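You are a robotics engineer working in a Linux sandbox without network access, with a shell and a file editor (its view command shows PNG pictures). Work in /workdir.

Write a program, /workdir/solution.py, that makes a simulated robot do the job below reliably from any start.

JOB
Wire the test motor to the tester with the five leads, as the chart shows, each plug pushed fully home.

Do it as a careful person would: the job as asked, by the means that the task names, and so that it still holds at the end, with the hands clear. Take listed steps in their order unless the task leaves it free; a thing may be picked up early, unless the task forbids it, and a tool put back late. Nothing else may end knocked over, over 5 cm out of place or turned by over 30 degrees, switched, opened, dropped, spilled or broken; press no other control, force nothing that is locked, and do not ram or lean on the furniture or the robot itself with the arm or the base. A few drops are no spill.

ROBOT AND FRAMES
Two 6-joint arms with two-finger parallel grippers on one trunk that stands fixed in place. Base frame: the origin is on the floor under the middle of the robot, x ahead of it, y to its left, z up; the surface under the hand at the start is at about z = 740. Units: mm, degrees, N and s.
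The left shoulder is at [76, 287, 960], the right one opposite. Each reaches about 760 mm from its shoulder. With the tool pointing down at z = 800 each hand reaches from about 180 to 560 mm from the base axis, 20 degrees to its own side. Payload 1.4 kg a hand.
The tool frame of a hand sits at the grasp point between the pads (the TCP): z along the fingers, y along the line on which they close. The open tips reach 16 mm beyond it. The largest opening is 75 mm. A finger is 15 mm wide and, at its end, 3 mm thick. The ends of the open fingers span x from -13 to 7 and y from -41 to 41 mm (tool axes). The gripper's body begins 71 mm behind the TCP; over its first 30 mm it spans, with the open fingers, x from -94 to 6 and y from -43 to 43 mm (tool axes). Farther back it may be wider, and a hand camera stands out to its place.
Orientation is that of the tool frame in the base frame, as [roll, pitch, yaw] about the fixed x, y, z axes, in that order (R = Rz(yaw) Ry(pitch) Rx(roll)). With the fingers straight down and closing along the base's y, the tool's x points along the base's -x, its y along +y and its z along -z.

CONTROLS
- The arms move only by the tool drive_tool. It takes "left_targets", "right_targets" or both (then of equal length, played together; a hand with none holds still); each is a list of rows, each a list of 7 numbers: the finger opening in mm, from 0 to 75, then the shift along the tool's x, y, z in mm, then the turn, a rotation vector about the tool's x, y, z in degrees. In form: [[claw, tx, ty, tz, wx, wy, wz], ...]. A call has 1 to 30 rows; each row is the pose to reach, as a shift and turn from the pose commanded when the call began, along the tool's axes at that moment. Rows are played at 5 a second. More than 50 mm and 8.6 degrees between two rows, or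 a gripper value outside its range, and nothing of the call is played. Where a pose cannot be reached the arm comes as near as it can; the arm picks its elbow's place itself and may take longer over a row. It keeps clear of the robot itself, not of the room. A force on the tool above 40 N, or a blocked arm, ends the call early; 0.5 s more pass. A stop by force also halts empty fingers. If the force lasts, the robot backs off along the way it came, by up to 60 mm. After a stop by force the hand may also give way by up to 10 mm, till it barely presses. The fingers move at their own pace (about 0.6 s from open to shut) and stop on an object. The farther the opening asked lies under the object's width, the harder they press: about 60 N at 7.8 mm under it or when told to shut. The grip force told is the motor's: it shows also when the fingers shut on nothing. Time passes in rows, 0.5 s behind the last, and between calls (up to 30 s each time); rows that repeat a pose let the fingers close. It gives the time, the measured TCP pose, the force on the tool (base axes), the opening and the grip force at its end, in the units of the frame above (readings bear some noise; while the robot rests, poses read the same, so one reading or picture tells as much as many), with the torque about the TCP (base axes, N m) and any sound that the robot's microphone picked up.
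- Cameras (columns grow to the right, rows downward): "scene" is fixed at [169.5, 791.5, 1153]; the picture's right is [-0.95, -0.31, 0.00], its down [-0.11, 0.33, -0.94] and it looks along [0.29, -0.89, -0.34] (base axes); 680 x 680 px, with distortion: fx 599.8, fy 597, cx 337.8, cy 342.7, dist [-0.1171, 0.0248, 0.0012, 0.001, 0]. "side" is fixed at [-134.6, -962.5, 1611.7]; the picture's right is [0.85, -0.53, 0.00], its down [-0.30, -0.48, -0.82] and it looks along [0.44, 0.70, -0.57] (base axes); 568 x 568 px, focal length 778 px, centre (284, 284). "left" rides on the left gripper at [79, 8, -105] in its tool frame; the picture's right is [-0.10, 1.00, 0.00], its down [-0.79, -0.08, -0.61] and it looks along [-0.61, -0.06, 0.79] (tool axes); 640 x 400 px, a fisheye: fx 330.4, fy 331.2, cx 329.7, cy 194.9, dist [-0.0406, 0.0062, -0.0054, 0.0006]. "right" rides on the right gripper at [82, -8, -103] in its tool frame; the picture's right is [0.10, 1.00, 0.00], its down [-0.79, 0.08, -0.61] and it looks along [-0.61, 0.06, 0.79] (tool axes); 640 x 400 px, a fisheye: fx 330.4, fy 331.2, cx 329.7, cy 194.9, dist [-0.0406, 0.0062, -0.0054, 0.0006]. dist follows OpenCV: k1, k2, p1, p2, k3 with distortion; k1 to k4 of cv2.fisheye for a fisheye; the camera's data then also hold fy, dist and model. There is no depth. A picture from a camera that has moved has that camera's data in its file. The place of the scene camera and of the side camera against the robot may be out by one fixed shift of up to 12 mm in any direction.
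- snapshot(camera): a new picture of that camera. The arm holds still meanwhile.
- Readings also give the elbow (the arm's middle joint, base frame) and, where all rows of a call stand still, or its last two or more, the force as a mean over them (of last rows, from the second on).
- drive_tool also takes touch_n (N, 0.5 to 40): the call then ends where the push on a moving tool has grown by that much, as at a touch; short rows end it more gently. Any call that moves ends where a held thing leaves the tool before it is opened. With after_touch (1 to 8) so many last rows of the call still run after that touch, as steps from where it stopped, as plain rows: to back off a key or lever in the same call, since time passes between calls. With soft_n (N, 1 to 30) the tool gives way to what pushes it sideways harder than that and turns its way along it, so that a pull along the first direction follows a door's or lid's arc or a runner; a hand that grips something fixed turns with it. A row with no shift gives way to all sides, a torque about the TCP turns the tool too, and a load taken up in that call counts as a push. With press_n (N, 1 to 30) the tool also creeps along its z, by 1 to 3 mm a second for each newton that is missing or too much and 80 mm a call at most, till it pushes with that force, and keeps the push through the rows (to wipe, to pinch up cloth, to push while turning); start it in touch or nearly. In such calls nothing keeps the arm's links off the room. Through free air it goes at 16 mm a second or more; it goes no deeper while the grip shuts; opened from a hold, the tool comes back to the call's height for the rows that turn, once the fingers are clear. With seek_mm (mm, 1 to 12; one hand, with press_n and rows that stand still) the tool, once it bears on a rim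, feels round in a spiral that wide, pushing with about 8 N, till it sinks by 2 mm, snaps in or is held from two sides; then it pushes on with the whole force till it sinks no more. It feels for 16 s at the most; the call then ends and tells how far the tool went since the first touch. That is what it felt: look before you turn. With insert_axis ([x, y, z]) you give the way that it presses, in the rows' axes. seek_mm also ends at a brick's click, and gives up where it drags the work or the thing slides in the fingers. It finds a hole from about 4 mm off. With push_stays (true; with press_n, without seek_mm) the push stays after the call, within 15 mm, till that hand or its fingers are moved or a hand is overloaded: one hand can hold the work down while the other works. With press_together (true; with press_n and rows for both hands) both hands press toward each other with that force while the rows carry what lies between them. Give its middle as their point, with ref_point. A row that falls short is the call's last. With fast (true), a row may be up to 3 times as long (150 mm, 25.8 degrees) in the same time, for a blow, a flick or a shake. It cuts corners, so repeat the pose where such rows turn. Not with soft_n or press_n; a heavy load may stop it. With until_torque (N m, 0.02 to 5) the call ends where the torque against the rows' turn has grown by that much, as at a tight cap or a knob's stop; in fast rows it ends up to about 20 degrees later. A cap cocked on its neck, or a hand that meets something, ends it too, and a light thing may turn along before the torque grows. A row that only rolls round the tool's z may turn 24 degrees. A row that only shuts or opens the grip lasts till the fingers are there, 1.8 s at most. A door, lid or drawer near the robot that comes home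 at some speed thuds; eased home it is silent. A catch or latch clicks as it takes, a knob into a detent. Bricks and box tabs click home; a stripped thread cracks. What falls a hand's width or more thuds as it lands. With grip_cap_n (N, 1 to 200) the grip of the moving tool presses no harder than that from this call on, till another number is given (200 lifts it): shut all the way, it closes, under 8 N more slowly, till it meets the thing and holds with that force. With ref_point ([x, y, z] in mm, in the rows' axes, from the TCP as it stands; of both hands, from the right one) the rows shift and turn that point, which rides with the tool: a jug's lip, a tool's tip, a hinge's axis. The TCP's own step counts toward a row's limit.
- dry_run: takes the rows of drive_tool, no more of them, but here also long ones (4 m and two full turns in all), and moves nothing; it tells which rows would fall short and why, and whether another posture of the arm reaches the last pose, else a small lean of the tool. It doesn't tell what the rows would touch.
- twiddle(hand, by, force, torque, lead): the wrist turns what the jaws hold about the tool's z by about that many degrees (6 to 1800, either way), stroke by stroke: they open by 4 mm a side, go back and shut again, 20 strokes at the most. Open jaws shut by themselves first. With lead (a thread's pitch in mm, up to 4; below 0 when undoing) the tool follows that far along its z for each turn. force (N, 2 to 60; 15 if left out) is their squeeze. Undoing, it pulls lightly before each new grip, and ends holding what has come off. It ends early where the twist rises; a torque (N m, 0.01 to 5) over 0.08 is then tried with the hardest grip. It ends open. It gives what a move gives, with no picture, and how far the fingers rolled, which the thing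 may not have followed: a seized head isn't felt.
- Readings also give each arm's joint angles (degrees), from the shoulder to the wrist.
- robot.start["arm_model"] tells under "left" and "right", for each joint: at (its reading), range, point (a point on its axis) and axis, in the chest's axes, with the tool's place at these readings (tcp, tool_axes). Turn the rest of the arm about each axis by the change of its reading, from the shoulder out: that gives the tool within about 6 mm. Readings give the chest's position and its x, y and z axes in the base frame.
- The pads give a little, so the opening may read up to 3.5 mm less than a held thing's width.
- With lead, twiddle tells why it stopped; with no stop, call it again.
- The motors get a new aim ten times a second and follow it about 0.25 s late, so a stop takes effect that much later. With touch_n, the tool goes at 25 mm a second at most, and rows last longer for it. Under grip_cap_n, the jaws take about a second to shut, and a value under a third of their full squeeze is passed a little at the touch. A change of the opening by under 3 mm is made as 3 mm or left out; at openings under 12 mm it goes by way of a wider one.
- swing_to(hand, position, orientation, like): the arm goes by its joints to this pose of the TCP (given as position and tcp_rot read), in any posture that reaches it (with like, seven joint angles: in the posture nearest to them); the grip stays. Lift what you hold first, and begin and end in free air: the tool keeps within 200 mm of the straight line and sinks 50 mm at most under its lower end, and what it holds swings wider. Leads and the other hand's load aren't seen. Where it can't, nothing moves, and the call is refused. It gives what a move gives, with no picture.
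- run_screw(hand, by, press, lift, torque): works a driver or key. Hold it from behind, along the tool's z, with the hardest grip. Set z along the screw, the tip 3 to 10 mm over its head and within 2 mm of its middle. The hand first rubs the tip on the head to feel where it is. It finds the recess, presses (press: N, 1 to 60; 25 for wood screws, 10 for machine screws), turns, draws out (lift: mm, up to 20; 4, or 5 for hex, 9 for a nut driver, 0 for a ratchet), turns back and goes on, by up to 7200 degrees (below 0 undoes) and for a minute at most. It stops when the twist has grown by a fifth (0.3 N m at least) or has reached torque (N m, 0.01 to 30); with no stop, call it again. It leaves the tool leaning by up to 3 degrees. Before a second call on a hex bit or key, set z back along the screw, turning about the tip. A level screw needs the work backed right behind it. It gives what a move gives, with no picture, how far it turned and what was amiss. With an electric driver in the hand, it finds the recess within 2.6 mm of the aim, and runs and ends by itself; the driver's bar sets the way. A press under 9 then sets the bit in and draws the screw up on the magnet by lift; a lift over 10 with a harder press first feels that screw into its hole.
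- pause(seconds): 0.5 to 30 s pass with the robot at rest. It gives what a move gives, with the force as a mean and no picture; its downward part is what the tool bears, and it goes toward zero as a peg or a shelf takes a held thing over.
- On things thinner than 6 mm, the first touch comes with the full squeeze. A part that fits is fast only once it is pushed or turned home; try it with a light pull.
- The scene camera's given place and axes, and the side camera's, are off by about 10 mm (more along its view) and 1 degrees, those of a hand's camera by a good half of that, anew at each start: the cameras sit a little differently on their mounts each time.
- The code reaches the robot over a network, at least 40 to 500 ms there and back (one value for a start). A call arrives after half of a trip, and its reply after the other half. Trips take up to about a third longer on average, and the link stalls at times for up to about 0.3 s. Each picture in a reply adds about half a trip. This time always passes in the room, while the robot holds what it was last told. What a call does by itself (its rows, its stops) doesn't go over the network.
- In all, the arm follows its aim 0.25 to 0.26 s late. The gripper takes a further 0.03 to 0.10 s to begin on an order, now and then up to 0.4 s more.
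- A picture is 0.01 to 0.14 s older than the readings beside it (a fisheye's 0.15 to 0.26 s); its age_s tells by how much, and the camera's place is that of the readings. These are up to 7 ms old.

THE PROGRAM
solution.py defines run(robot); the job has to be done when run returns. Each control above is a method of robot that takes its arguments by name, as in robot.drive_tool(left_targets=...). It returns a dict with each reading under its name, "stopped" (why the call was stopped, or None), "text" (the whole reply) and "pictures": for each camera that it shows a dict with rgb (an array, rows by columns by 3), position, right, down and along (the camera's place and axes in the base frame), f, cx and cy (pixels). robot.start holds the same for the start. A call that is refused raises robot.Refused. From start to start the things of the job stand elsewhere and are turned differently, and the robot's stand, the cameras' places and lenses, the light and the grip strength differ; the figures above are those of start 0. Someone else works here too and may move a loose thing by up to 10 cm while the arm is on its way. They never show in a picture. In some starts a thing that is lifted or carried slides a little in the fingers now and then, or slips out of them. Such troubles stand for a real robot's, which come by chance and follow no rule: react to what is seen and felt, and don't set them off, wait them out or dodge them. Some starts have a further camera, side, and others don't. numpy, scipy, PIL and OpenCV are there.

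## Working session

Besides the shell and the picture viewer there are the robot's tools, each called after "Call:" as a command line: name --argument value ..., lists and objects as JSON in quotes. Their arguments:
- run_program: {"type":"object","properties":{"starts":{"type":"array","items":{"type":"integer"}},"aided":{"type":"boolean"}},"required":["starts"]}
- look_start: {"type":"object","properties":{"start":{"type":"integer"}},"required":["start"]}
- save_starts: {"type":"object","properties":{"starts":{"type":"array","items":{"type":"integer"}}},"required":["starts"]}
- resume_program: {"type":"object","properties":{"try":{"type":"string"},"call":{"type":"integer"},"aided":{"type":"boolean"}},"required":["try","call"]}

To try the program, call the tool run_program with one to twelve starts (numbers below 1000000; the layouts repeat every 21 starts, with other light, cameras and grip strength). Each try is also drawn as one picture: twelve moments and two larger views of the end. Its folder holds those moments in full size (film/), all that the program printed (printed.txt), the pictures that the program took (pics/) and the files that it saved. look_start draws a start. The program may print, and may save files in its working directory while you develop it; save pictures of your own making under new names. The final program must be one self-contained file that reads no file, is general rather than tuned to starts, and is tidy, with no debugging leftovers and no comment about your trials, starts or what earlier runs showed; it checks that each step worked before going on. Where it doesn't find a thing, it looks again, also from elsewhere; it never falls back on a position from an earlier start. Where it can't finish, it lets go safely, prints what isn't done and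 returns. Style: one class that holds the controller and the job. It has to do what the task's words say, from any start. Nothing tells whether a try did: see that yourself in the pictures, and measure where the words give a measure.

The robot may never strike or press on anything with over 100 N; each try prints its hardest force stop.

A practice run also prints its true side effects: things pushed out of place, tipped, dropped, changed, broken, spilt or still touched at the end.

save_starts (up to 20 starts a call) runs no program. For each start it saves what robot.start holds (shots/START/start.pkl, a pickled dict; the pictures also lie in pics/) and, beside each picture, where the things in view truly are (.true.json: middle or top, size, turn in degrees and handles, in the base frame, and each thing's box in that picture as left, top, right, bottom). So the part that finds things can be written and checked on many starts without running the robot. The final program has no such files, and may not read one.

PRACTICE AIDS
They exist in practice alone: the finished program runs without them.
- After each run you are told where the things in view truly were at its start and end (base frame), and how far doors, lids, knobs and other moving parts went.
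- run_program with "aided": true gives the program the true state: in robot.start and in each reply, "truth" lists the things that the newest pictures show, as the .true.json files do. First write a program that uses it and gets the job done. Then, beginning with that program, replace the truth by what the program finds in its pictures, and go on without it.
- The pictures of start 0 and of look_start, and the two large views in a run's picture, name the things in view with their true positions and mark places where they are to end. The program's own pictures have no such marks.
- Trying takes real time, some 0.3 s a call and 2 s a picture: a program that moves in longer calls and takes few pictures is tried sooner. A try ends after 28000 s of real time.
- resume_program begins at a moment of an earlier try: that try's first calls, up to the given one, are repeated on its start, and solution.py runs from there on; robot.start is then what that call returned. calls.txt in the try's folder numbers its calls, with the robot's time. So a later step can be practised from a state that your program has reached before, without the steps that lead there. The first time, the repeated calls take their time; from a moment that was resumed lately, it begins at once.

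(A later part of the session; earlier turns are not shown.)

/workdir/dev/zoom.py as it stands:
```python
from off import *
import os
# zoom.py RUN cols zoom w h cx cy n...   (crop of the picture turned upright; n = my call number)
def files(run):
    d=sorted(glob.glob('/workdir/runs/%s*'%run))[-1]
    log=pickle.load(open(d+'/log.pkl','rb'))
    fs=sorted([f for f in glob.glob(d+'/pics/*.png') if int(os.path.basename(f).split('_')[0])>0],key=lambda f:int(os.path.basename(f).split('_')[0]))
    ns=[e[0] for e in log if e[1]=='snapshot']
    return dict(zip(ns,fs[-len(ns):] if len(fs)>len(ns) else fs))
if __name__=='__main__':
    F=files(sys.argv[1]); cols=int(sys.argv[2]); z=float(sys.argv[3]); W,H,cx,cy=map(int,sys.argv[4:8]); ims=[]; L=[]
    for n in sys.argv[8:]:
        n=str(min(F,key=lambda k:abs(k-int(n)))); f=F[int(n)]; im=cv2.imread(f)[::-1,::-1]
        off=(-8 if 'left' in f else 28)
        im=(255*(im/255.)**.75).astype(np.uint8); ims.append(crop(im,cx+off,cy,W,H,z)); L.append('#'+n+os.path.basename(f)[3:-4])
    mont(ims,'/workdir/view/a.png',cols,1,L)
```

```bash
cd /workdir/dev; cat p_chart.py; cat t31.py fresh.py
```

```text
    # ------------------------------------------------------------------ labels and chart

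    def copy_labels(self, view, panel):
        """Keep a flat picture of each label that the view shows whole."""
        for index in range(5):
            key = panel, index, "label"
            pixels = self.project(view, self.face((self.panels[panel][0], self.mark(key)), self.LABEL_WIDTH[panel], 10, 2))
            if key not in self.labels and self.sample(self.clear_view(view), pixels).mean() > 0.85:
                flat = self.sample(view.grey, pixels)
                self.labels[key] = (flat - flat.min()) / np.ptp(flat)

    def lettering(self, ink):
        """A word's ink, stretched to a standard size and scaled for correlation."""
        ink = np.clip((ink - np.median(ink)) / (np.percentile(ink, 97) - np.median(ink)), 0.25, 1).astype(np.float32) - 0.25
        spots = np.moveaxis(np.indices(ink.shape), 0, 2).reshape(-1, 2)[:, ::-1]
        middle = np.average(spots, axis=0, weights=ink.ravel())
        spread = np.sqrt(np.average((spots - middle) ** 2, axis=0, weights=ink.ravel()))
        grid = np.stack(np.meshgrid(np.linspace(-2.2, 2.2, 96), np.linspace(-2.2, 2.2, 24)), axis=-1)
        word = cv2.GaussianBlur(self.sample(ink, middle + spread * grid), (0, 0), 1.0).ravel()
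        return self.unit(word - word.mean())

    def read_chart(self, views):
        """The two sockets of each lead, by matching the chart's words with the panels' labels; or None."""
        middle = np.mean([p for _, p in self.panels.values()], axis=0) + [220, 0, 250]
        grid = self.face((np.eye(3), middle), 400, 220, 1)
        flat = np.full(grid.shape, 255, np.float32)
        for view in views[::-1]:
            pixels = self.project(view, grid)
            clear = self.sample(cv2.erode(self.past_hand(view), np.ones((9, 9))), pixels) > 0.99
            flat[clear] = self.sample(view.rgb, pixels)[clear]
        flat = flat / cv2.blur(cv2.dilate(flat, np.ones((31, 31))), (21, 21)) * 255
        boxes = {}
        for colour in self.COLOURS:
            stats = cv2.connectedComponentsWithStats(self.mask(flat, colour).astype(np.uint8))[2][1:]
            boxes[colour] = [box[:4] for box in stats if 90 < box[2] < 260 and 0.06 < box[3] / box[2] < 0.25]
        if not all(boxes.values()):
            return None
        usual = np.median([box for found in boxes.values() for box in found], axis=0)
        words = {panel: [] for panel in self.PANELS}
        for found in boxes.values():
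            left, top, width, height = min(found, key=lambda box: np.abs(box - usual)[[0, 2]].sum())
            if abs(left - usual[0]) + abs(width - usual[2]) > 0.15 * width:
                return None
            for panel, span in zip(self.PANELS, ((-0.72, -0.03), (1.03, 1.35))):
                grid = np.meshgrid(left + width * np.linspace(*span, 120), top + height / 2 + width * np.linspace(-0.14, 0.09, 40))
                words[panel].append(self.lettering(-self.sample(flat, np.stack(grid, axis=-1), 255).mean(axis=2)))
        sockets = []
        for panel, sign in zip(self.PANELS, (1, -1)):
            labels = [self.lettering(sign * self.labels[panel, index, "label"]) for index in range(5)]
            match = np.array(words[panel]) @ np.array(labels).T
            rows, order = linear_sum_assignment(-match)
            self.match = getattr(self, "match", []) + [match]
            if match[rows, order].min() < 0.6:
                return None
            sockets.append([(panel, int(index)) for index in order])
        return dict(zip(self.COLOURS, zip(*sockets)))
from fresh import *
ims=[]
for run in sys.argv[1:]:
    w=fresh(run); w.survey()
    ims.append(np.hstack([w.labels[p,i,'label'] for p in w.PANELS for i in range(5)]))
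    try: w.study_chart()
    except (End,Exception) as e: print(repr(e))
    print(run,w.chart and 'ok',[np.sort(m.max(1)).round(2) for m in getattr(w,'match',[])])
cv2.imwrite('../view/a.png',cv2.resize(np.vstack(ims)*255,None,fx=2,fy=2))
"""fresh(run): a Wiring of the current code whose robot replays a run's log from its start (moves are not checked)"""
from off import *
from zoom import files
import os
class End(BaseException): pass
def fresh(run,mod='full'):
    d=sorted(glob.glob('/workdir/runs/%s*'%run))[-1]; s=int(d.split('start')[-1].split('_')[0])
    log={e[0]:e for e in pickle.load(open(d+'/log.pkl','rb'))}; F=files(run)
    class R:
        Refused=ZeroDivisionError; n=0; start=pickle.load(open(d+'/start.pkl','rb')) if os.path.exists(d+'/start.pkl') else load(s)
        def snapshot(s,camera):
            while True:
                s.n+=1
                if s.n not in log: raise End
                if log[s.n][1]=='snapshot': break
                s.w.state=log[s.n][3]
            assert log[s.n][2]['camera']==camera,(s.n,camera)
            return {'pictures':{camera:pic(F[s.n][:-4])}}
        def drive_tool(s,**k):
            while s.n+1 in log and log[s.n+1][1]!='snapshot': s.n+=1; s.w.state=log[s.n][3]
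            return s.w.state
    r=R(); w=importlib.import_module(mod).Wiring(r); r.w=w; w.travel=lambda *a: r.drive_tool()
    return w
```

```bash
cd /workdir/dev; sed -n 1,340p core.py
```

```text
"""Wire the test motor to the tester with five banana leads, guided by the hand cameras."""
import itertools
from collections import Counter
from types import SimpleNamespace

import cv2
import numpy as np
from scipy.optimize import least_squares, linear_sum_assignment
from scipy.spatial.transform import Rotation


class Unfinished(Exception):
    """The job cannot go on."""


class Wiring:
    HANDS = ("left", "right")
    PANELS = ("tester", "motor")
    JOINTS = [0, 1, 3, 4, 5, 6]
    STIFFNESS = np.radians([80, 80, 80, 10, 10, 10]) * 1000  # N mm per degree
    FRICTION = np.array([0.3, 0.8, 0.6, 0.5, 0.55, 0.5])  # degrees that each joint trails its command
    SAG = np.array([0, 0.15, 0, 0, 0, 0])  # degrees that the shoulder sags per 57 mm of the hand's leverage
    UP = np.array([0.0, 0.0, 1.0])
    TABLE = 740.0
    SOCKET_Z = TABLE + 45.0
    STAND_EDGE = 178.0
    BRINK = 228.0  # plugs this far before the sockets lie close to the bench's edge
    PITCH, RING, HOLE, LABEL_RISE = 45.0, 7.0, 2.1, 22.0
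    LABEL_WIDTH = {"tester": 22, "motor": 11}
    RADIUS, HALF, PIN = 6.5, 15.0, 16.0
    LYING_Z = TABLE + RADIUS
    FINGERTIP = np.array([6.5, 0.0, 16.0])
    TILT, HOVER = 41.0, 30.0
    TOUCH = 1.8  # how far above a grasp pose the hand reads when the bench bears it
    # The bulk behind each row of sockets, as boxes from the middle socket.
    BOXES = {"tester": [((0, -125, -45), (200, 125, 75))],
             "motor": [((0, -115, -45), (200, 115, 40)), ((35, -90, -45), (200, 110, 95))]}
    SHUT = 4.0  # an opening that grips a plug fully but cannot clamp a lead
    SURE = 2.1  # the quality from which a sighting is surely a plug
    # Viewpoints over the bench: offset from a panel, tilt of the hand, finger gap.
    OVERVIEWS = [((-190, 140, 175), 0, 12), ((-110, 90, 165), 5, 12), ((-175, 90, 105), -28, 75), ((-150, 270, 165), 0, 75),
                 ((-120, -20, 150), 12, 75), ((-165, 220, 120), -24, 12)]
    # Where the pin feels for the hole, sideways and upwards from where it is seen.
    PROBES = [(0, 0), (0, -2), (0, 2), (2, 0), (-2, 0), (0, -4), (0, 4)]
    BENCH_RGB = np.array([112.0, 132.5, 105.0])
    # Per colour: hue range, least saturation, and the RGB mix that brings out its outline.
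    COLOURS = {"brown": (13, 31, 0.38, (1, -1, 0)), "red": (-12, 11, 0.48, (1, -1, 0)),
               "yellow": (35, 70, 0.40, (0.5, 0.5, -1)), "green": (104, 138, 0.34, (-0.5, 1, -0.5)),
               "blue": (200, 240, 0.38, (-0.5, -0.5, 1))}

    def __init__(self, robot):
        self.robot = robot
        self.state = robot.start
        self.model = robot.start["arm_model"]
        self.aim = {h: self.reading(h) for h in self.HANDS}
        self.opening = {h: 75.0 for h in self.HANDS}
        self.offsets = {h: np.zeros(6) for h in self.HANDS}
        self.mount, self.gain, self.panels, self.labels, self.filled = {}, {}, {}, {}, {}
        self.biases, self.stand_edge, self.snapped = {}, self.STAND_EDGE, False
        self.chart, self.clutter, self.sightings, self.phantoms, self.missed = {}, {}, {}, [], []
        self.failures, self.setbacks, self.shifted_ends = Counter(), Counter(), Counter()
        for h in self.HANDS:
            picture = robot.start["pictures"][h]
            R, p = self.reading(h)
            axes = Rotation.from_matrix(np.array([picture[k] for k in ("right", "down", "along")]).T)
            self.mount[h] = R.T @ axes.as_matrix(), R.T @ (picture["position"] - p)
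            self.gain[h] = np.ones(3)

    # ------------------------------------------------------------------ geometry

    @staticmethod
    def turn(degrees):
        return cv2.Rodrigues(np.radians(np.asarray(degrees, float)))[0]

    @staticmethod
    def turned(R):
        return Rotation.from_matrix(R).as_rotvec(degrees=True)

    @staticmethod
    def unit(v):
        return v / np.linalg.norm(v, axis=-1, keepdims=True)

    def frame(self, yaw, pitch=0.0, roll=0.0):
        """Axes whose x points along a heading, raised by pitch."""
        return self.turn([0, 0, yaw]) @ self.turn([0, -pitch, 0]) @ self.turn([roll, 0, 0])

    def tool(self, yaw, tilt, roll=0.0):
        """Fingers down, then leant towards the heading by tilt and rolled about the heading."""
        return self.frame(yaw, 0, roll) @ self.turn([0, -tilt, 0]) @ np.diag([-1.0, 1.0, -1.0])

    def shifted(self, pose, twist):
        return self.turn(twist[3:]) @ pose[0], pose[1] + twist[:3]

    def twist(self, start, end):
        return np.r_[end[1] - start[1], self.turned(end[0] @ start[0].T)]

    @staticmethod
    def compose(outer, inner):
        return outer[0] @ inner[0], outer[1] + outer[0] @ inner[1]

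    @staticmethod
    def inverse(pose):
        return pose[0].T, -pose[0].T @ pose[1]

    @staticmethod
    def heading(pose):
        return np.degrees(np.arctan2(pose[0][1, 0], pose[0][0, 0]))

    # ------------------------------------------------------------------ arm model

    def joints(self, hand):
        return np.array(self.state[hand + "_joint angles"])[self.JOINTS]

    def chain(self, hand, q):
        """Tool pose and Jacobian (per degree) at the joint angles q."""
        model = self.model[hand]
        R, t, points, axes = np.eye(3), np.array(self.state["chest position"]), [], []
        for angle, j in zip(q, self.JOINTS):
            point, axis = np.array(model["point"][j]), self.unit(np.array(model["axis"][j]))
            points.append(R @ point + t)
            axes.append(R @ axis)
            step = self.turn(axis * (angle - model["at"][j]))
            R, t = R @ step, t + R @ (point - step @ point)
        tcp = R @ model["tcp"] + t
        jacobian = np.c_[np.radians(np.cross(axes, tcp - points)), axes].T
        return (R @ np.array(model["tool_axes"]).T, tcp), jacobian

    def solve(self, hand, pose):
        """Joint angles for a pose, and the degrees left to the nearest joint limit."""
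        low, high = np.array(self.model[hand]["range"])[self.JOINTS].T
        side = 1 if hand == "left" else -1
        bearing = np.degrees(np.arctan2(300 - side * pose[1][1], pose[1][0] - 60))
        q = np.array([bearing, 35.0, 105.0, 35.0, 90.0, 0.0])
        weight = np.array([1, 1, 1, 3, 3, 3.0])
        for _ in range(30):
            reached, jacobian = self.chain(hand, q)
            error, jacobian = self.twist(reached, pose) * weight, jacobian * weight[:, None]
            if np.linalg.norm(error) < 0.3:
                return q, min(np.min(q - low), np.min(high - q), q[2] - 18)
            step = np.linalg.solve(jacobian.T @ jacobian + 0.02 * np.eye(6), jacobian.T @ error)
            q += step * min(1, 30 / np.abs(step).max())
        return q, -90.0

    def reading(self, hand):
        R = Rotation.from_euler("xyz", self.state[hand + "_tcp_rot"], degrees=True).as_matrix()
        return R, np.array(self.state[hand + "_position"], float)

    def pose(self, hand):
        """Where the tool is, with the joints' calibrated offsets and their sag added to the reading."""
        jacobian = self.chain(hand, self.joints(hand))[1]
        return self.shifted(self.reading(hand), jacobian @ self.unread(hand, jacobian))

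    def unread(self, hand, jacobian):
        """How much farther each joint is turned than it reads."""
        return self.offsets[hand] - self.SAG * (jacobian[2] + 5)

    # ------------------------------------------------------------------ pictures

    def look(self, hand):
        return self.view(hand, self.robot.snapshot(camera=hand)["pictures"][hand])

    def view(self, hand, picture):
        rgb = cv2.GaussianBlur(picture["rgb"].astype(np.float32), (0, 0), 0.7) * self.gain[hand]
        view = SimpleNamespace(hand=hand, rgb=rgb.astype(np.float32), tool=self.pose(hand),
                               reading=self.reading(hand), jacobian=self.chain(hand, self.joints(hand))[1],
                               gap=self.state[hand + "_finger_gap"], dist=picture["dist"], marks={},
                               focal=np.array([picture["f"], picture["fy"]]),
                               centre=np.array([picture["cx"], picture["cy"]]))
        view.grey = np.log(view.rgb.mean(axis=2) + 12)
        return view

    def mended(self, view):
        """The view with the yellow painted back where sunlight has burnt a plug out to white."""
        rgb = view.rgb
        glare = cv2.morphologyEx(np.uint8(rgb[..., :2].min(axis=2) > 218), cv2.MORPH_OPEN, np.ones((5, 5)))
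        _, blobs, stats, _ = cv2.connectedComponentsWithStats(glare)
        area, fringe = stats[:, cv2.CC_STAT_AREA], cv2.dilate(self.mask(rgb, "yellow"), np.ones((9, 9)))
        rgb[((np.bincount(blobs.ravel(), fringe.ravel()) > 0.2 * area) & (area < 3500))[blobs], 2] = 100
        return view

    def camera(self, view):
        (R, p), (Rc, pc) = view.tool, self.mount[view.hand]
        return R @ Rc, p + R @ pc

    @staticmethod
    def bend(view, angle):
        return 1 + sum(k * angle ** (2 * n + 2) for n, k in enumerate(view.dist))

    def project(self, view, points):
        R, p = self.camera(view)
        local = (points - p) @ R
        off = np.hypot(local[..., :1], local[..., 1:2]) + 1e-9
        angle = np.minimum(np.arctan2(off, local[..., 2:]), 1.5)
        return view.centre + view.focal * local[..., :2] / off * angle * self.bend(view, angle)

    def rays(self, view, pixels):
        flat = (pixels - view.centre) / view.focal
        off = angle = np.linalg.norm(flat, axis=-1, keepdims=True) + 1e-9
        for _ in range(6):
            angle = off / self.bend(view, angle)
        return np.concatenate([flat / off * np.sin(angle), np.cos(angle)], axis=-1) @ self.camera(view)[0].T

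    def on_level(self, view, pixels, z):
        origin, rays = self.camera(view)[1], self.rays(view, pixels)
        return origin + rays * (z - origin[2]) / np.minimum(rays[..., 2:], -0.02)

    @staticmethod
    def sample(image, pixels, outside=0.0):
        grid = pixels.reshape(-1, pixels.shape[-2], 2).astype(np.float32)
        values = cv2.remap(image, grid, None, cv2.INTER_LINEAR, borderValue=[outside] * 4)
        return values.reshape(pixels.shape[:-1] + image.shape[2:])

    def balance(self, view):
        """Set the camera's colour gains so that the bench top shows its known colour."""
        hue, saturation, value = cv2.split(cv2.cvtColor(view.rgb, cv2.COLOR_RGB2HSV))
        bench = (hue > 70) & (hue < 170) & (saturation > 0.12) & (value > 60) & (value < 220)
        seen = np.median(view.rgb[bench], axis=0)
        change = self.BENCH_RGB / seen * seen.sum() / self.BENCH_RGB.sum()
        self.gain[view.hand] = self.gain[view.hand] * change
        view.rgb = (view.rgb * change).astype(np.float32)

    def mask(self, rgb, colour):
        low, high, least, _ = self.COLOURS[colour]
        hue, saturation, value = cv2.split(cv2.cvtColor(rgb, cv2.COLOR_RGB2HSV))
        found = ((hue - low) % 360 < high - low) & (saturation > least) & (value * saturation > 17)
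        return found.astype(np.float32)

    def edges(self, image, pixels, normals, reach):
        """Along each normal: where the image falls (or its colour changes) most steeply, and by how much per pixel."""
        steps = np.arange(-reach - 1.5, reach + 1.6, 0.5)
        profile = self.sample(image, pixels[:, None] + normals[:, None] * steps[:, None], np.nan)
        fall = np.nan_to_num(profile[:, :-2] - profile[:, 2:])
        fall = fall if image.ndim == 2 else np.linalg.norm(fall, axis=2)
        steps = steps[1:-1]
        liking = np.exp(-0.5 * (steps / (reach + 0.5)) ** 2)
        peak = 2 + np.argmax((fall * liking)[:, 2:-2], axis=1)
        window = peak[:, None] + np.arange(-2, 3)
        near = np.take_along_axis(fall, window, axis=1)
        weight = np.maximum(near - 0.6 * near[:, 2:3], 0) + 1e-9
        return (weight * steps[window]).sum(axis=1) / weight.sum(axis=1), near[:, 2]

    def fit(self, view, outline, sigma, reaches):
        """Adjust a model until its outline lies on the picture's edges.

        outline(x) gives a function from parameters to 3D points, and per point: a point just
        outside the outline, a step along it, the image to search and the least fall that counts.
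        Returns the parameters and which points found their edge."""
        x = np.zeros(len(sigma))
        for reach in reaches:
            place, beyond, along, image, least = outline(x)
            points = place(x)
            pixels = self.project(view, points)
            normals = self.unit(self.project(view, points + along) - pixels)[:, ::-1] * [1, -1]
            normals *= np.sign(np.sum((self.project(view, beyond) - pixels) * normals, axis=1))[:, None]
            shift, fall = self.edges(image, pixels, normals, reach)
            seen = fall > (least(pixels + normals * shift[:, None], normals) if callable(least) else least)
            slopes = np.array([np.sum((self.project(view, place(x + 0.01 * s * e)) - pixels) * normals, axis=1)
                               for s, e in zip(sigma, np.eye(len(x)))]).T * 100
            step = np.zeros(len(x))
            for _ in range(6):
                miss = shift - slopes @ step
                weight = seen / (1 + (miss / (0.3 * reach)) ** 2)
                step = np.linalg.solve((slopes.T * weight) @ slopes + np.eye(len(x)),
                                       (slopes.T * weight) @ shift - x / sigma)
            x = x + step * sigma
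        return x, seen & (np.abs(miss) < 1.0)

    # ------------------------------------------------------------------ fingers

    def calibrate_mount(self, view):
        """Correct the camera's place on the hand from the outline of the open fingers."""
        R, p = view.tool
        lines = [((6.5, 3, 14), (6.5, 8, -13), (0, 1, 0)), ((6.5, 8, -13), (6.5, 17, -35), (0, 1, 0)),
                 ((-6.3, 0, 14), (-35, 0, -19), (0, -1, 0)), ((6.5, 0.5, 16), (6.5, 2.5, 16), (0, 0, 1))]
        points, beyond, along = [], [], []
        for side in (1, -1):
            for (a, b, out), count in zip(lines, (14, 10, 18, 5)):
                line = np.linspace(a, b, count) + [0, view.gap / 2, 0]
                points.append(line * [1, side, 1])
                beyond.append((line + out) * [1, side, 1])
                along.append(np.tile(np.subtract(b, a) * [1, side, 1] * 0.02, (count, 1)))
        points, beyond, along = (np.vstack(v) @ R.T for v in (points, beyond, along))
        Rc = self.camera(view)[0]
        span = np.arange(-16, 16.1, 1.0)
        shifts = np.stack(np.meshgrid(span, span, span[::4]), axis=-1).reshape(-1, 1, 3) @ Rc.T
        outward = beyond - points
        contrast = [self.sample(view.grey, self.project(view, p + shifts + points + outward * s)) for s in (1, -1)]
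        start = p + shifts[np.argmax(np.clip(contrast[0] - contrast[1], -0.2, 0.5).sum(axis=1)), 0]
        x, found = self.fit(view, lambda x: (lambda y: start + y + points, start + x + beyond, along, -view.grey, 0.05),
                            np.full(3, 5.0), (4, 3, 2, 2))
        if found.mean() > 0.55:
            self.mount[view.hand] = self.mount[view.hand][0], self.mount[view.hand][1] - R.T @ (start + x - p)
        return found.mean()

    # ------------------------------------------------------------------ plugs

    def silhouette(self, eye):
        """Edges of a plug's body as seen from eye, in the plug's axes: points, points beyond them, steps along them."""
        facing = np.arctan2(eye[2], eye[1])
        limb = np.arccos(self.RADIUS / max(np.hypot(eye[1], eye[2]), self.RADIUS + 0.1))
        rows = []
        for angle in (facing - limb, facing + limb):
            radial = np.array([0, np.cos(angle), np.sin(angle)])
            rows += [([s, 0, 0] + self.RADIUS * radial, radial, [0.3, 0, 0]) for s in np.linspace(-14, 14, 12)]
        for sign in (-1, 1):
            end_seen = sign * eye[0] > self.HALF
            for angle in np.radians(np.arange(5, 360, 10)):
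                radial = np.array([0, np.cos(facing + angle), np.sin(facing + angle)])
                near_side = np.cos(angle) > np.cos(limb)
                if near_side != end_seen or (end_seen and abs(self.unit(eye)[0]) > 0.8):
                    rows.append(([sign * self.HALF, 0, 0] + (self.RADIUS - 0.2) * radial, radial + [sign * (not near_side or not end_seen), 0, 0],
                                 [0, -0.3 * radial[2], 0.3 * radial[1]]))
        points, outward, along = (np.array(v, float) for v in zip(*rows))
        return points, points + 0.3 * outward, along

    def tint(self, view, colour):
        """An image that is high where a colour shows, in light and in shade."""
        return np.log(view.rgb + 15) @ np.array(self.COLOURS[colour][3], np.float32)

    def fit_plug(self, view, colour, plug, sigma, reaches=(3, 2, 2)):
        """Refine a plug's pose (x towards the pin, origin amid the body); sigma is for xyz, pitch and yaw.

        Returns the pose and the share of its edges that were found."""
        image = np.dstack([np.log(view.rgb + 15), 2 * self.tint(view, colour)])

        def posed(x):
            return plug[0] @ self.frame(x[4], x[3]), plug[1] + plug[0] @ x[:3]

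        def outline(x):
            R, p = posed(x)
            points, beyond, along = self.silhouette(R.T @ (self.camera(view)[1] - p))
            return lambda y: points @ posed(y)[0].T + posed(y)[1], beyond @ R.T + p, along @ R.T, image, 0.07

        x, found = self.fit(view, outline, np.array(sigma, float), reaches)
        return posed(x), found.mean()

    def search_plug(self, view, colour, plug, along, across, up, pitches=(0,), yaws=(0,)):
        """Among poses shifted and turned from a plug's, the one whose edges show best with its colour inside: (score, pose)."""
        image = np.dstack([np.log(view.rgb + 15), self.tint(view, colour)])
        places = plug[1] + np.array(list(itertools.product(along, across, up))) @ plug[0].T
```

```bash
cd /workdir/dev; sed -n 341,665p core.py
```

```text
        options = []
        for pitch, yaw in itertools.product(pitches, yaws):
            R = plug[0] @ self.frame(yaw, pitch)
            points, beyond, step = self.silhouette(R.T @ (self.camera(view)[1] - plug[1]))
            middle, outer, further = (self.project(view, v @ R.T + plug[1]) for v in (points, beyond, points + step))
            normals = self.unit(further - middle)[:, ::-1] * [1, -1]
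            normals *= 1.5 * np.sign(np.sum((outer - middle) * normals, axis=1, keepdims=True))
            pixels = self.project(view, places[:, None] + points @ R.T)
            fall = np.nan_to_num(self.sample(image, pixels - normals, np.nan) - self.sample(image, pixels + normals, np.nan))
            score = (np.minimum(np.linalg.norm(fall[..., :3], axis=2), 0.4) + 2 * np.clip(fall[..., 3], -0.2, 0.2)).mean(axis=1)
            options.append((score.max(), (R, places[score.argmax()])))
        return max(options, key=lambda option: option[0])

    def cable_lead(self, view, colour, plug):
        """How much more of a lead's colour shows behind a plug than before it, in square millimetres."""
        R, p = plug
        eye = self.camera(view)[1]
        right = self.unit(np.cross(p - eye, R[:, 0]))
        down = self.unit(np.cross(p - eye, right))
        disc = np.array([a * right + b * down for a in range(-9, 10) for b in range(-9, 10) if np.hypot(a, b) < 9.5])
        mask = self.mask(view.rgb, colour)
        body = self.project(view, self.silhouette(R.T @ (eye - p))[0] * [1.08, 1.15, 1.15] @ R.T + p)
        cv2.fillConvexPoly(mask, cv2.convexHull(body.round().astype(np.int32)), 0)
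        behind, before = (self.sample(mask, self.project(view, p + s * R[:, 0] + disc)).sum() for s in (-31, 31))
        return behind - before

    def likeness(self, view, mask, R, p):
        """How well plugs at the poses R[i], p[i] match a colour mask; 1 is perfect."""
        eye = self.unit(self.camera(view)[1] - p)
        axis = R[..., 0]
        across = self.unit(np.cross(eye, axis))
        stretch = np.abs(np.sum(eye * axis, axis=-1, keepdims=True))
        stretch = np.minimum(stretch / np.sqrt(1.0001 - stretch ** 2), 5) * self.RADIUS

        def share(spots, push=0):
            points = np.stack([p + axis * (s + push * stretch) + across * w for s, w in spots], axis=-2)
            return self.sample(mask, self.project(view, points)).mean(axis=-1)

        body = share([(s, w) for s in (-13, -7, 0, 7, 13) for w in (-4, 0, 4)])
        flanks = share([(s, w) for s in (-12, -4, 4, 12) for w in (-10, 10)])
        ahead = share([(s, w) for s in (19, 23, 28) for w in (-3, 0, 3)], 1)
        tail = share([(-18, 0), (-21, 0), (-24, 0)], -0.7)
        shoulders = share([(s, w) for s in (-20, -24) for w in (-6.5, 6.5)], -0.7)
        return 0.75 * body + 0.25 * tail - 0.7 * flanks - 0.5 * ahead - 0.25 * shoulders

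    def lying_plugs(self, view, colour):
        """Plugs of a colour that lie on the bench, best first, as (likeness, pose)."""
        mask = self.mask(view.rgb, colour)
        solid = cv2.morphologyEx(mask.astype(np.uint8), cv2.MORPH_CLOSE, np.ones((2, 2), np.uint8))
        depth = cv2.distanceTransform(solid, cv2.DIST_L2, 5)
        on_bench = cv2.blur(np.float32(view.rgb[..., 1] > view.rgb[..., 0] + 3), (41, 41)) > 0.25
        rows, columns = np.nonzero((depth > 2.1) & on_bench & (cv2.blur(mask, (71, 71)) < 0.3))
        if not len(rows):
            return []
        spots = self.on_level(view, np.c_[columns, rows], self.LYING_Z)
        distance = np.linalg.norm(spots - self.camera(view)[1], axis=1)
        thick = depth[rows, columns] * distance / view.focal[0]
        keep = (thick > 3.6) & (thick < 11) & (distance < 520)
        spots, thick = spots[keep], thick[keep]
        headings = np.array([self.frame(yaw) for yaw in range(0, 360, 10)])
        grid = np.array([[a, b, 0] for a in (-12, -8, -4, 0, 4, 8, 12) for b in (-2, 0, 2)], float)
        plugs = []
        while len(spots) and len(plugs) < 10:
            spot = spots[np.argmax(thick)]
            spot = spots[np.linalg.norm(spots - spot, axis=1) < 22].mean(axis=0)
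            R = np.repeat(headings, len(grid), axis=0)
            p = spot + np.einsum("hij,gj->hgi", headings, grid).reshape(-1, 3)
            score = self.likeness(view, mask, R, p)
            best = np.argmax(score)
            plugs.append((score[best], (R[best], p[best])))
            keep = np.linalg.norm(spots - spot, axis=1) > 26
            keep[np.argmax(thick)] = False
            spots, thick = spots[keep], thick[keep]
        return sorted((plug for plug in plugs if plug[0] > 0.45), key=lambda plug: -plug[0])

    # ------------------------------------------------------------------ motion

    def rows(self, hand, path):
        R0, p0 = self.aim[hand]
        return {hand + "_targets": [[float(self.opening[hand]), *(R0.T @ (p - p0)).tolist(), *self.turned(R0.T @ R).tolist()]
                                    for R, p in path]}

    def drive(self, hand, path, **options):
        """Play a list of commanded poses; tells whether the arm got through them."""
        for first in range(0, len(path), 30):
            part = path[first:first + 30]
            self.state = self.robot.drive_tool(**self.rows(hand, part), **options)
            self.aim[hand] = part[-1]
            self.snapped |= "snap" in str(self.state.get("heard"))
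            if self.state["stopped"] or "out of reach" in self.state["text"]:
                self.note("STOP", hand, self.state["stopped"], [v for k, v in self.state.items() if "out of reach" in k])
                self.aim[hand] = self.reading(hand)
                return False
        return True

    def line(self, start, end, step=45.0):
        twist = self.twist(start, end)
        count = int(max(np.linalg.norm(twist[:3]) / step, np.linalg.norm(twist[3:]) / 8.0)) + 1
        return [self.shifted(start, twist * k / count) for k in range(1, count + 1)]

    def moved(self, hand, turns):
        """The pose that the hand would read with its joints turned from where they are."""
        q = self.joints(hand)
        return self.shifted(self.reading(hand), self.twist(self.chain(hand, q)[0], self.chain(hand, q + turns)[0]))

    def turns(self, hand, pose):
        """The joint turns that lead from the hand's reading to a nearby pose."""
        turns = np.zeros(6)
        for _ in range(4):
            jacobian = self.chain(hand, self.joints(hand) + turns)[1]
            step = np.linalg.solve(jacobian.T @ jacobian + 1e-4 * np.eye(6), jacobian.T @ self.twist(self.moved(hand, turns), pose))
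            turns += step * min(1, 15 / (np.abs(step).max() + 1e-9))
        return turns

    def turns_to(self, hand, pose):
        """The joint turns that take the tool to a nearby true pose."""
        return self.turns(hand, self.shifted(pose, -self.twist(self.reading(hand), self.pose(hand))))

    def glide(self, hand, end, step, **options):
        """Command a straight line and let the arm come to rest."""
        return self.drive(hand, self.line(self.aim[hand], end, step) + [end] * 2, **options)

    def ease(self, hand, pose, step=8.0, **options):
        """Go straight to a nearby true pose, commanding as much more as the joints' friction holds back."""
        turns = self.turns_to(hand, pose)
        return self.glide(hand, self.moved(hand, turns + np.clip(turns / 0.3, -1, 1) * self.FRICTION), step, **options)

    def travel(self, hand, goal, held=None):
        """Swing the arm by its joints to a true pose, over whatever stands in the way."""
        start, gap = self.pose(hand), max(self.opening[hand], self.state[hand + "_finger_gap"])
        first, last = self.joints(hand), self.solve(hand, goal)[0]
        first = first + self.unread(hand, self.chain(hand, first)[1])
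        needed, best = min(12, self.clearance([start, goal], gap, held).min() - 2), (-np.inf, None)
        far = np.linalg.norm((goal[1] - start[1])[:2]) > 40 or np.linalg.norm(self.twist(start, goal)[3:]) > 30
        for height, back in itertools.product((0, 85, 120, 160, 200)[int(far):], (0, 35)):
            corners = [first]
            for R, p in (start, goal):
                rise = self.TABLE + height - (p + R @ self.FINGERTIP)[2]
                q, margin = self.solve(hand, (R, p + [-back * (p[0] > self.front() - 100), 0, max(rise, 0)]))
                corners += [q] if margin > 2 and (rise > 0 or back) else []
            path = self.joint_path(hand, corners + [last], 22 if held else 36)
            poses = [self.chain(hand, q)[0] for q in path]
            tips = [(p + R @ self.FINGERTIP)[2] - self.TABLE for R, p in poses]
            room = min(self.clearance(poses, gap, held).min(), needed + min(tips) + 3 - min(tips[0], tips[-1], 45))
            best = max(best, (room, path), key=lambda option: option[0])
            if room >= needed:
                break
        self.note("travel", hand, len(best[1]), "room %.0f need %.0f" % (best[0], needed), height, back, only=best[0] < needed)
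        poses = [self.chain(hand, q - self.unread(hand, self.chain(hand, q)[1]))[0] for q in best[1]]
        lag, rows = self.twist(poses[0], self.aim[hand]), [self.aim[hand]]
        for share, pose in zip(np.linspace(1, 0, len(poses))[1:], poses[1:]):
            rows += self.line(rows[-1], self.shifted(pose, lag * share))
        return self.drive(hand, rows[1:] + rows[-1:] * 3)

    def joint_path(self, hand, corners, step):
        path = corners[:1]
        for a, b in zip(corners, corners[1:]):
            twist = np.abs(self.chain(hand, (a + b) / 2)[1] @ (b - a))
            count = int(max(np.linalg.norm(twist[:3]) / step, np.linalg.norm(twist[3:]) / 6)) + 1
            path += list(np.linspace(a, b, count + 1)[1:])
        return path

    def grip(self, hand, opening):
        self.opening[hand] = opening
        self.drive(hand, [self.aim[hand]] * 3)

    def realign(self, hand):
        """Command the pose that the hand reads: relative moves let the commanded pose stray from the one on record."""
        pose, position, orientation = self.reading(hand), self.state[hand + "_position"], self.state[hand + "_tcp_rot"]
        try:
            self.state = self.robot.swing_to(hand=hand, position=list(position), orientation=list(orientation),
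                                             like=list(self.state[hand + "_joint angles"]))
            self.aim[hand] = pose
        except self.robot.Refused:
            self.note("REFUSED realign")

    # ------------------------------------------------------------------ sockets

    def socket(self, panel, index):
        R, p = self.panels[panel]
        return p + R[:, 1] * self.PITCH * (2 - index)

    def ring_template(self, panel, per_mm):
        half = int(round(10 * per_mm))
        radius = np.hypot(*np.mgrid[-half:half + 1, -half:half + 1]) / per_mm
        levels = (0.2, 1.0, 0.0) if panel == "tester" else (0.0, 0.55, 1.0)
        return np.interp(radius, (self.HOLE - 0.7, self.HOLE + 0.7, self.RING - 0.7, self.RING + 0.7),
                         (levels[0], levels[1], levels[1], levels[2])).astype(np.float32)

    def face(self, pose, width, height, per_mm):
        """Grid of points on an upright face, as someone in front of it sees them."""
        down, right = np.mgrid[-height * per_mm:height * per_mm + 1, -width * per_mm:width * per_mm + 1] / per_mm
        return pose[1] - right[..., None] * pose[0][:, 1] - down[..., None] * pose[0][:, 2]

    def find_panel(self, view, panel):
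        """Search a picture for the panel's row of five rings; its rough pose, or None."""
        eye = self.camera(view)[1]
        grid = self.face((np.eye(3), eye + [330, 0, -160]), 420, 130, 1)
        flat = self.sample(view.grey, self.project(view, grid))
        score = np.max([cv2.matchTemplate(cv2.copyMakeBorder(flat, *[len(t) // 2] * 4, cv2.BORDER_REPLICATE), t,
                                          cv2.TM_CCOEFF_NORMED)
                        for t in (self.ring_template(panel, scale) for scale in (0.75, 0.9, 1.1, 1.35))], axis=0)
        contrast = cv2.dilate(flat, np.ones((17, 17))) - cv2.erode(flat, np.ones((17, 17)))
        peaks = np.argwhere((score == cv2.dilate(score, np.ones((15, 15)))) & (score > 0.5) & (contrast > 0.25))
        peaks = peaks[np.argsort(-score[tuple(peaks.T)])[:60]]
        best = 0.0, None
        for a in peaks:
            for b in peaks:
                rise, length = b - a
                if 110 < length < 290 and abs(rise) < 0.15 * length:
                    gaps = np.linalg.norm((np.linspace(a, b, 5)[:, None] - peaks) * [2, 1], axis=2)
                    total = score[tuple(peaks[gaps.argmin(axis=1)].T)].sum()
                    if gaps.min(axis=1).max() < 0.035 * length and total > best[0]:
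                        middle = grid[tuple(peaks[gaps[2].argmin()])]
                        best = total, eye + (middle - eye) * 4 * self.PITCH / np.hypot(rise, length)
        return None if best[0] < 3.2 else (np.eye(3), best[1])

    def past_hand(self, view, plug=None):
        """Where a picture is not hidden by the fingers or a held plug."""
        R, p = view.tool
        hidden = np.zeros(view.grey.shape, np.uint8)
        tip = [(6.5, 0, 16), (6.5, 3, 16), (-4.5, 0, 16), (-4.5, 3, 16), (6.5, 8, -13), (6.5, 0, -13), (-30, 0, -13)]
        root = [(6.5, 8, -13), (6.5, 0, -13), (-30, 0, -13), (-66, 0, -46), (6.5, 0, -60), (6.5, 28, -60)]
        solids = [p + ((np.array(part) + [0, view.gap / 2, 0]) * [1, side, 1]) @ R.T
                  for part in (tip, root) for side in (1, -1)]
        if plug:
            circle = np.array([[0, np.cos(a), np.sin(a)] for a in np.radians(range(0, 360, 20))])
            for back, front, radius in ((-self.HALF, self.HALF, self.RADIUS), (0, self.HALF + self.PIN, 2)):
                solids.append(plug[1] + np.vstack([circle * radius + [s, 0, 0] for s in (back, front)]) @ plug[0].T)
        for solid in solids:
            cv2.fillConvexPoly(hidden, cv2.convexHull(self.project(view, solid).round().astype(np.int32)), 1)
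        return 1 - hidden.astype(np.float32)

    def clear_view(self, view, plug=None):
        """Where a picture can show the panels: no finger, lead or plug in front."""
        plain = np.ptp(view.rgb, axis=2) < 0.4 * view.rgb.max(axis=2) + 14
        return cv2.erode(self.past_hand(view, plug) * plain, np.ones((3, 3)))

    def mark(self, key):
        """Middle of a socket's ring, (panel, index), or of the label over it, (panel, index, "label")."""
        return self.socket(*key[:2]) + self.UP * self.LABEL_RISE * (len(key) > 2)

    def find_marks(self, view, panel, reach, plug=None):
        """Pixels of a panel's free rings and its labels, searched within reach of where they are expected."""
        clear, scores, grids = self.clear_view(view, plug), {}, {}
        templates = {(panel, index): self.ring_template(panel, 2) for index in range(5) if (panel, index) not in self.filled}
        templates.update({key: label for key, label in self.labels.items() if key[0] == panel})
        for key, template in templates.items():
            rows, columns = np.array(template.shape) // 2
            pixels = self.project(view, self.face((self.panels[panel][0], self.mark(key)),
                                                  reach + columns // 2, reach + rows // 2, 2))
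            flat, weight = self.sample(view.grey, pixels), self.sample(clear, pixels)
            flat -= flat.mean()

            def summed(image, kernel):
                return cv2.matchTemplate(image, kernel, cv2.TM_CCORR).astype(float)

            ones = np.ones_like(template)
            count = summed(weight, ones) + 1e-3
            mean_i, mean_t = summed(weight * flat, ones) / count, summed(weight, template) / count
            var_i = np.maximum(summed(weight * flat ** 2, ones) / count - mean_i ** 2, 0) + 0.05 ** 2
            var_t = np.maximum(summed(weight, template ** 2) / count - mean_t ** 2, 0) + 0.05 ** 2
            match = (summed(weight * flat, template) / count - mean_i * mean_t) / np.sqrt(var_i * var_t)
            enough = template.size * (0.7 if key in self.labels else 0.25)
            scores[key] = (match * np.minimum(count / enough, 1)).astype(np.float32)
            grids[key] = pixels[rows:-rows, columns:-columns].astype(np.float32)
        size = 2 * int(reach / 2 + 2) + 1
        together = sum(np.maximum(cv2.dilate(s, np.ones((size, size))) - 0.4, 0) ** 2 for s in scores.values())
        middle = np.array(np.unravel_index(np.argmax(cv2.GaussianBlur(together, (0, 0), 2)), together.shape))
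        near = np.abs(np.moveaxis(np.indices(together.shape), 0, 2) - middle).max(axis=2) <= size // 2 + 1
        near[[0, -1]] = near[:, [0, -1]] = False
        marks = {}
        for key, score in scores.items():
            r, c = np.unravel_index(np.argmax(np.where(near, score, -1)), score.shape)
            if score[r, c] > 0.68 and score[r, c] >= score[r - 1:r + 2, c - 1:c + 2].max():
                fine = [0.5 * (a - b) / (a + b - 2 * score[r, c] - 1e-9)
                        for a, b in (score[r, [c - 1, c + 1]], score[[r - 1, r + 1], c])]
                marks[key] = self.sample(grids[key], np.array([[[c + fine[0], r + fine[1]]]]))[0, 0]
        return marks

    def sight(self, view, panels, reach, least):
        """Note with a picture the rings that it shows of some panels, for the calibration."""
        for panel in panels:
            rings = self.find_marks(view, panel, reach)
            view.marks = {key: pixel for key, pixel in view.marks.items() if key[0] != panel}
            view.marks.update(rings if len(rings) >= least else {})

    def calibrate_arms(self, views):
        """Find the joints' offsets and the panels' places that explain all sightings of the rings."""

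        def misses(x):
            self.offsets = dict(zip(self.HANDS, x[:12].reshape(2, 6)))
            for name, (px, py, yaw) in zip(self.PANELS, x[12:18].reshape(2, 3)):
                self.panels[name] = self.frame(yaw), np.array([px, py, self.SOCKET_Z])
            result = [x[:12] / np.tile([0.7, 0.7, 0.7, 2, 2, 2], 2), (x - start)[12:18] / 50, x[[14, 17]] / 8, x[18:] / 0.2]
            for view, play in zip(views, x[18:].reshape(-1, 6)):
                view.tool = self.shifted(view.reading, view.jacobian @ (self.unread(view.hand, view.jacobian) + play))
                result.append(self.softened(self.mark_misses(view) / 0.4))
            return np.concatenate(result)

        places = [(*self.panels[name][1][:2], self.heading(self.panels[name])) for name in self.PANELS]
        start = np.r_[self.offsets["left"], self.offsets["right"], np.ravel(places), np.zeros(6 * len(views))]
        misses(least_squares(misses, start, max_nfev=25).x)
        self.stand_edge = self.STAND_EDGE + np.mean([view.tool[1][0] - view.reading[1][0] for view in views])

    def mark_misses(self, view):
        points = np.reshape([self.mark(key) for key in view.marks], (-1, 3))
        return self.project(view, points).ravel() - np.ravel(list(view.marks.values()))

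    @staticmethod
    def softened(miss):
        return miss / (1 + (miss / 3) ** 2) ** 0.25

    def locate(self, view, panel, reach, plug=None):
        """Correct a view's tool pose by the panel's marks that it shows; tells whether there were enough of them."""
        start, sigma = view.tool, np.array([6, 6, 6, 0.7, 0.4, 0.7])
        view.marks = self.find_marks(view, panel, reach, plug and self.compose(view.tool, plug))

        def misses(x):
            view.tool = self.shifted(start, x * sigma)
            return np.r_[x, self.softened(self.mark_misses(view) / 0.3)]

        if len(view.marks) >= 3:
            misses(least_squares(misses, np.zeros(6)).x)
        return len(view.marks) >= 3
```

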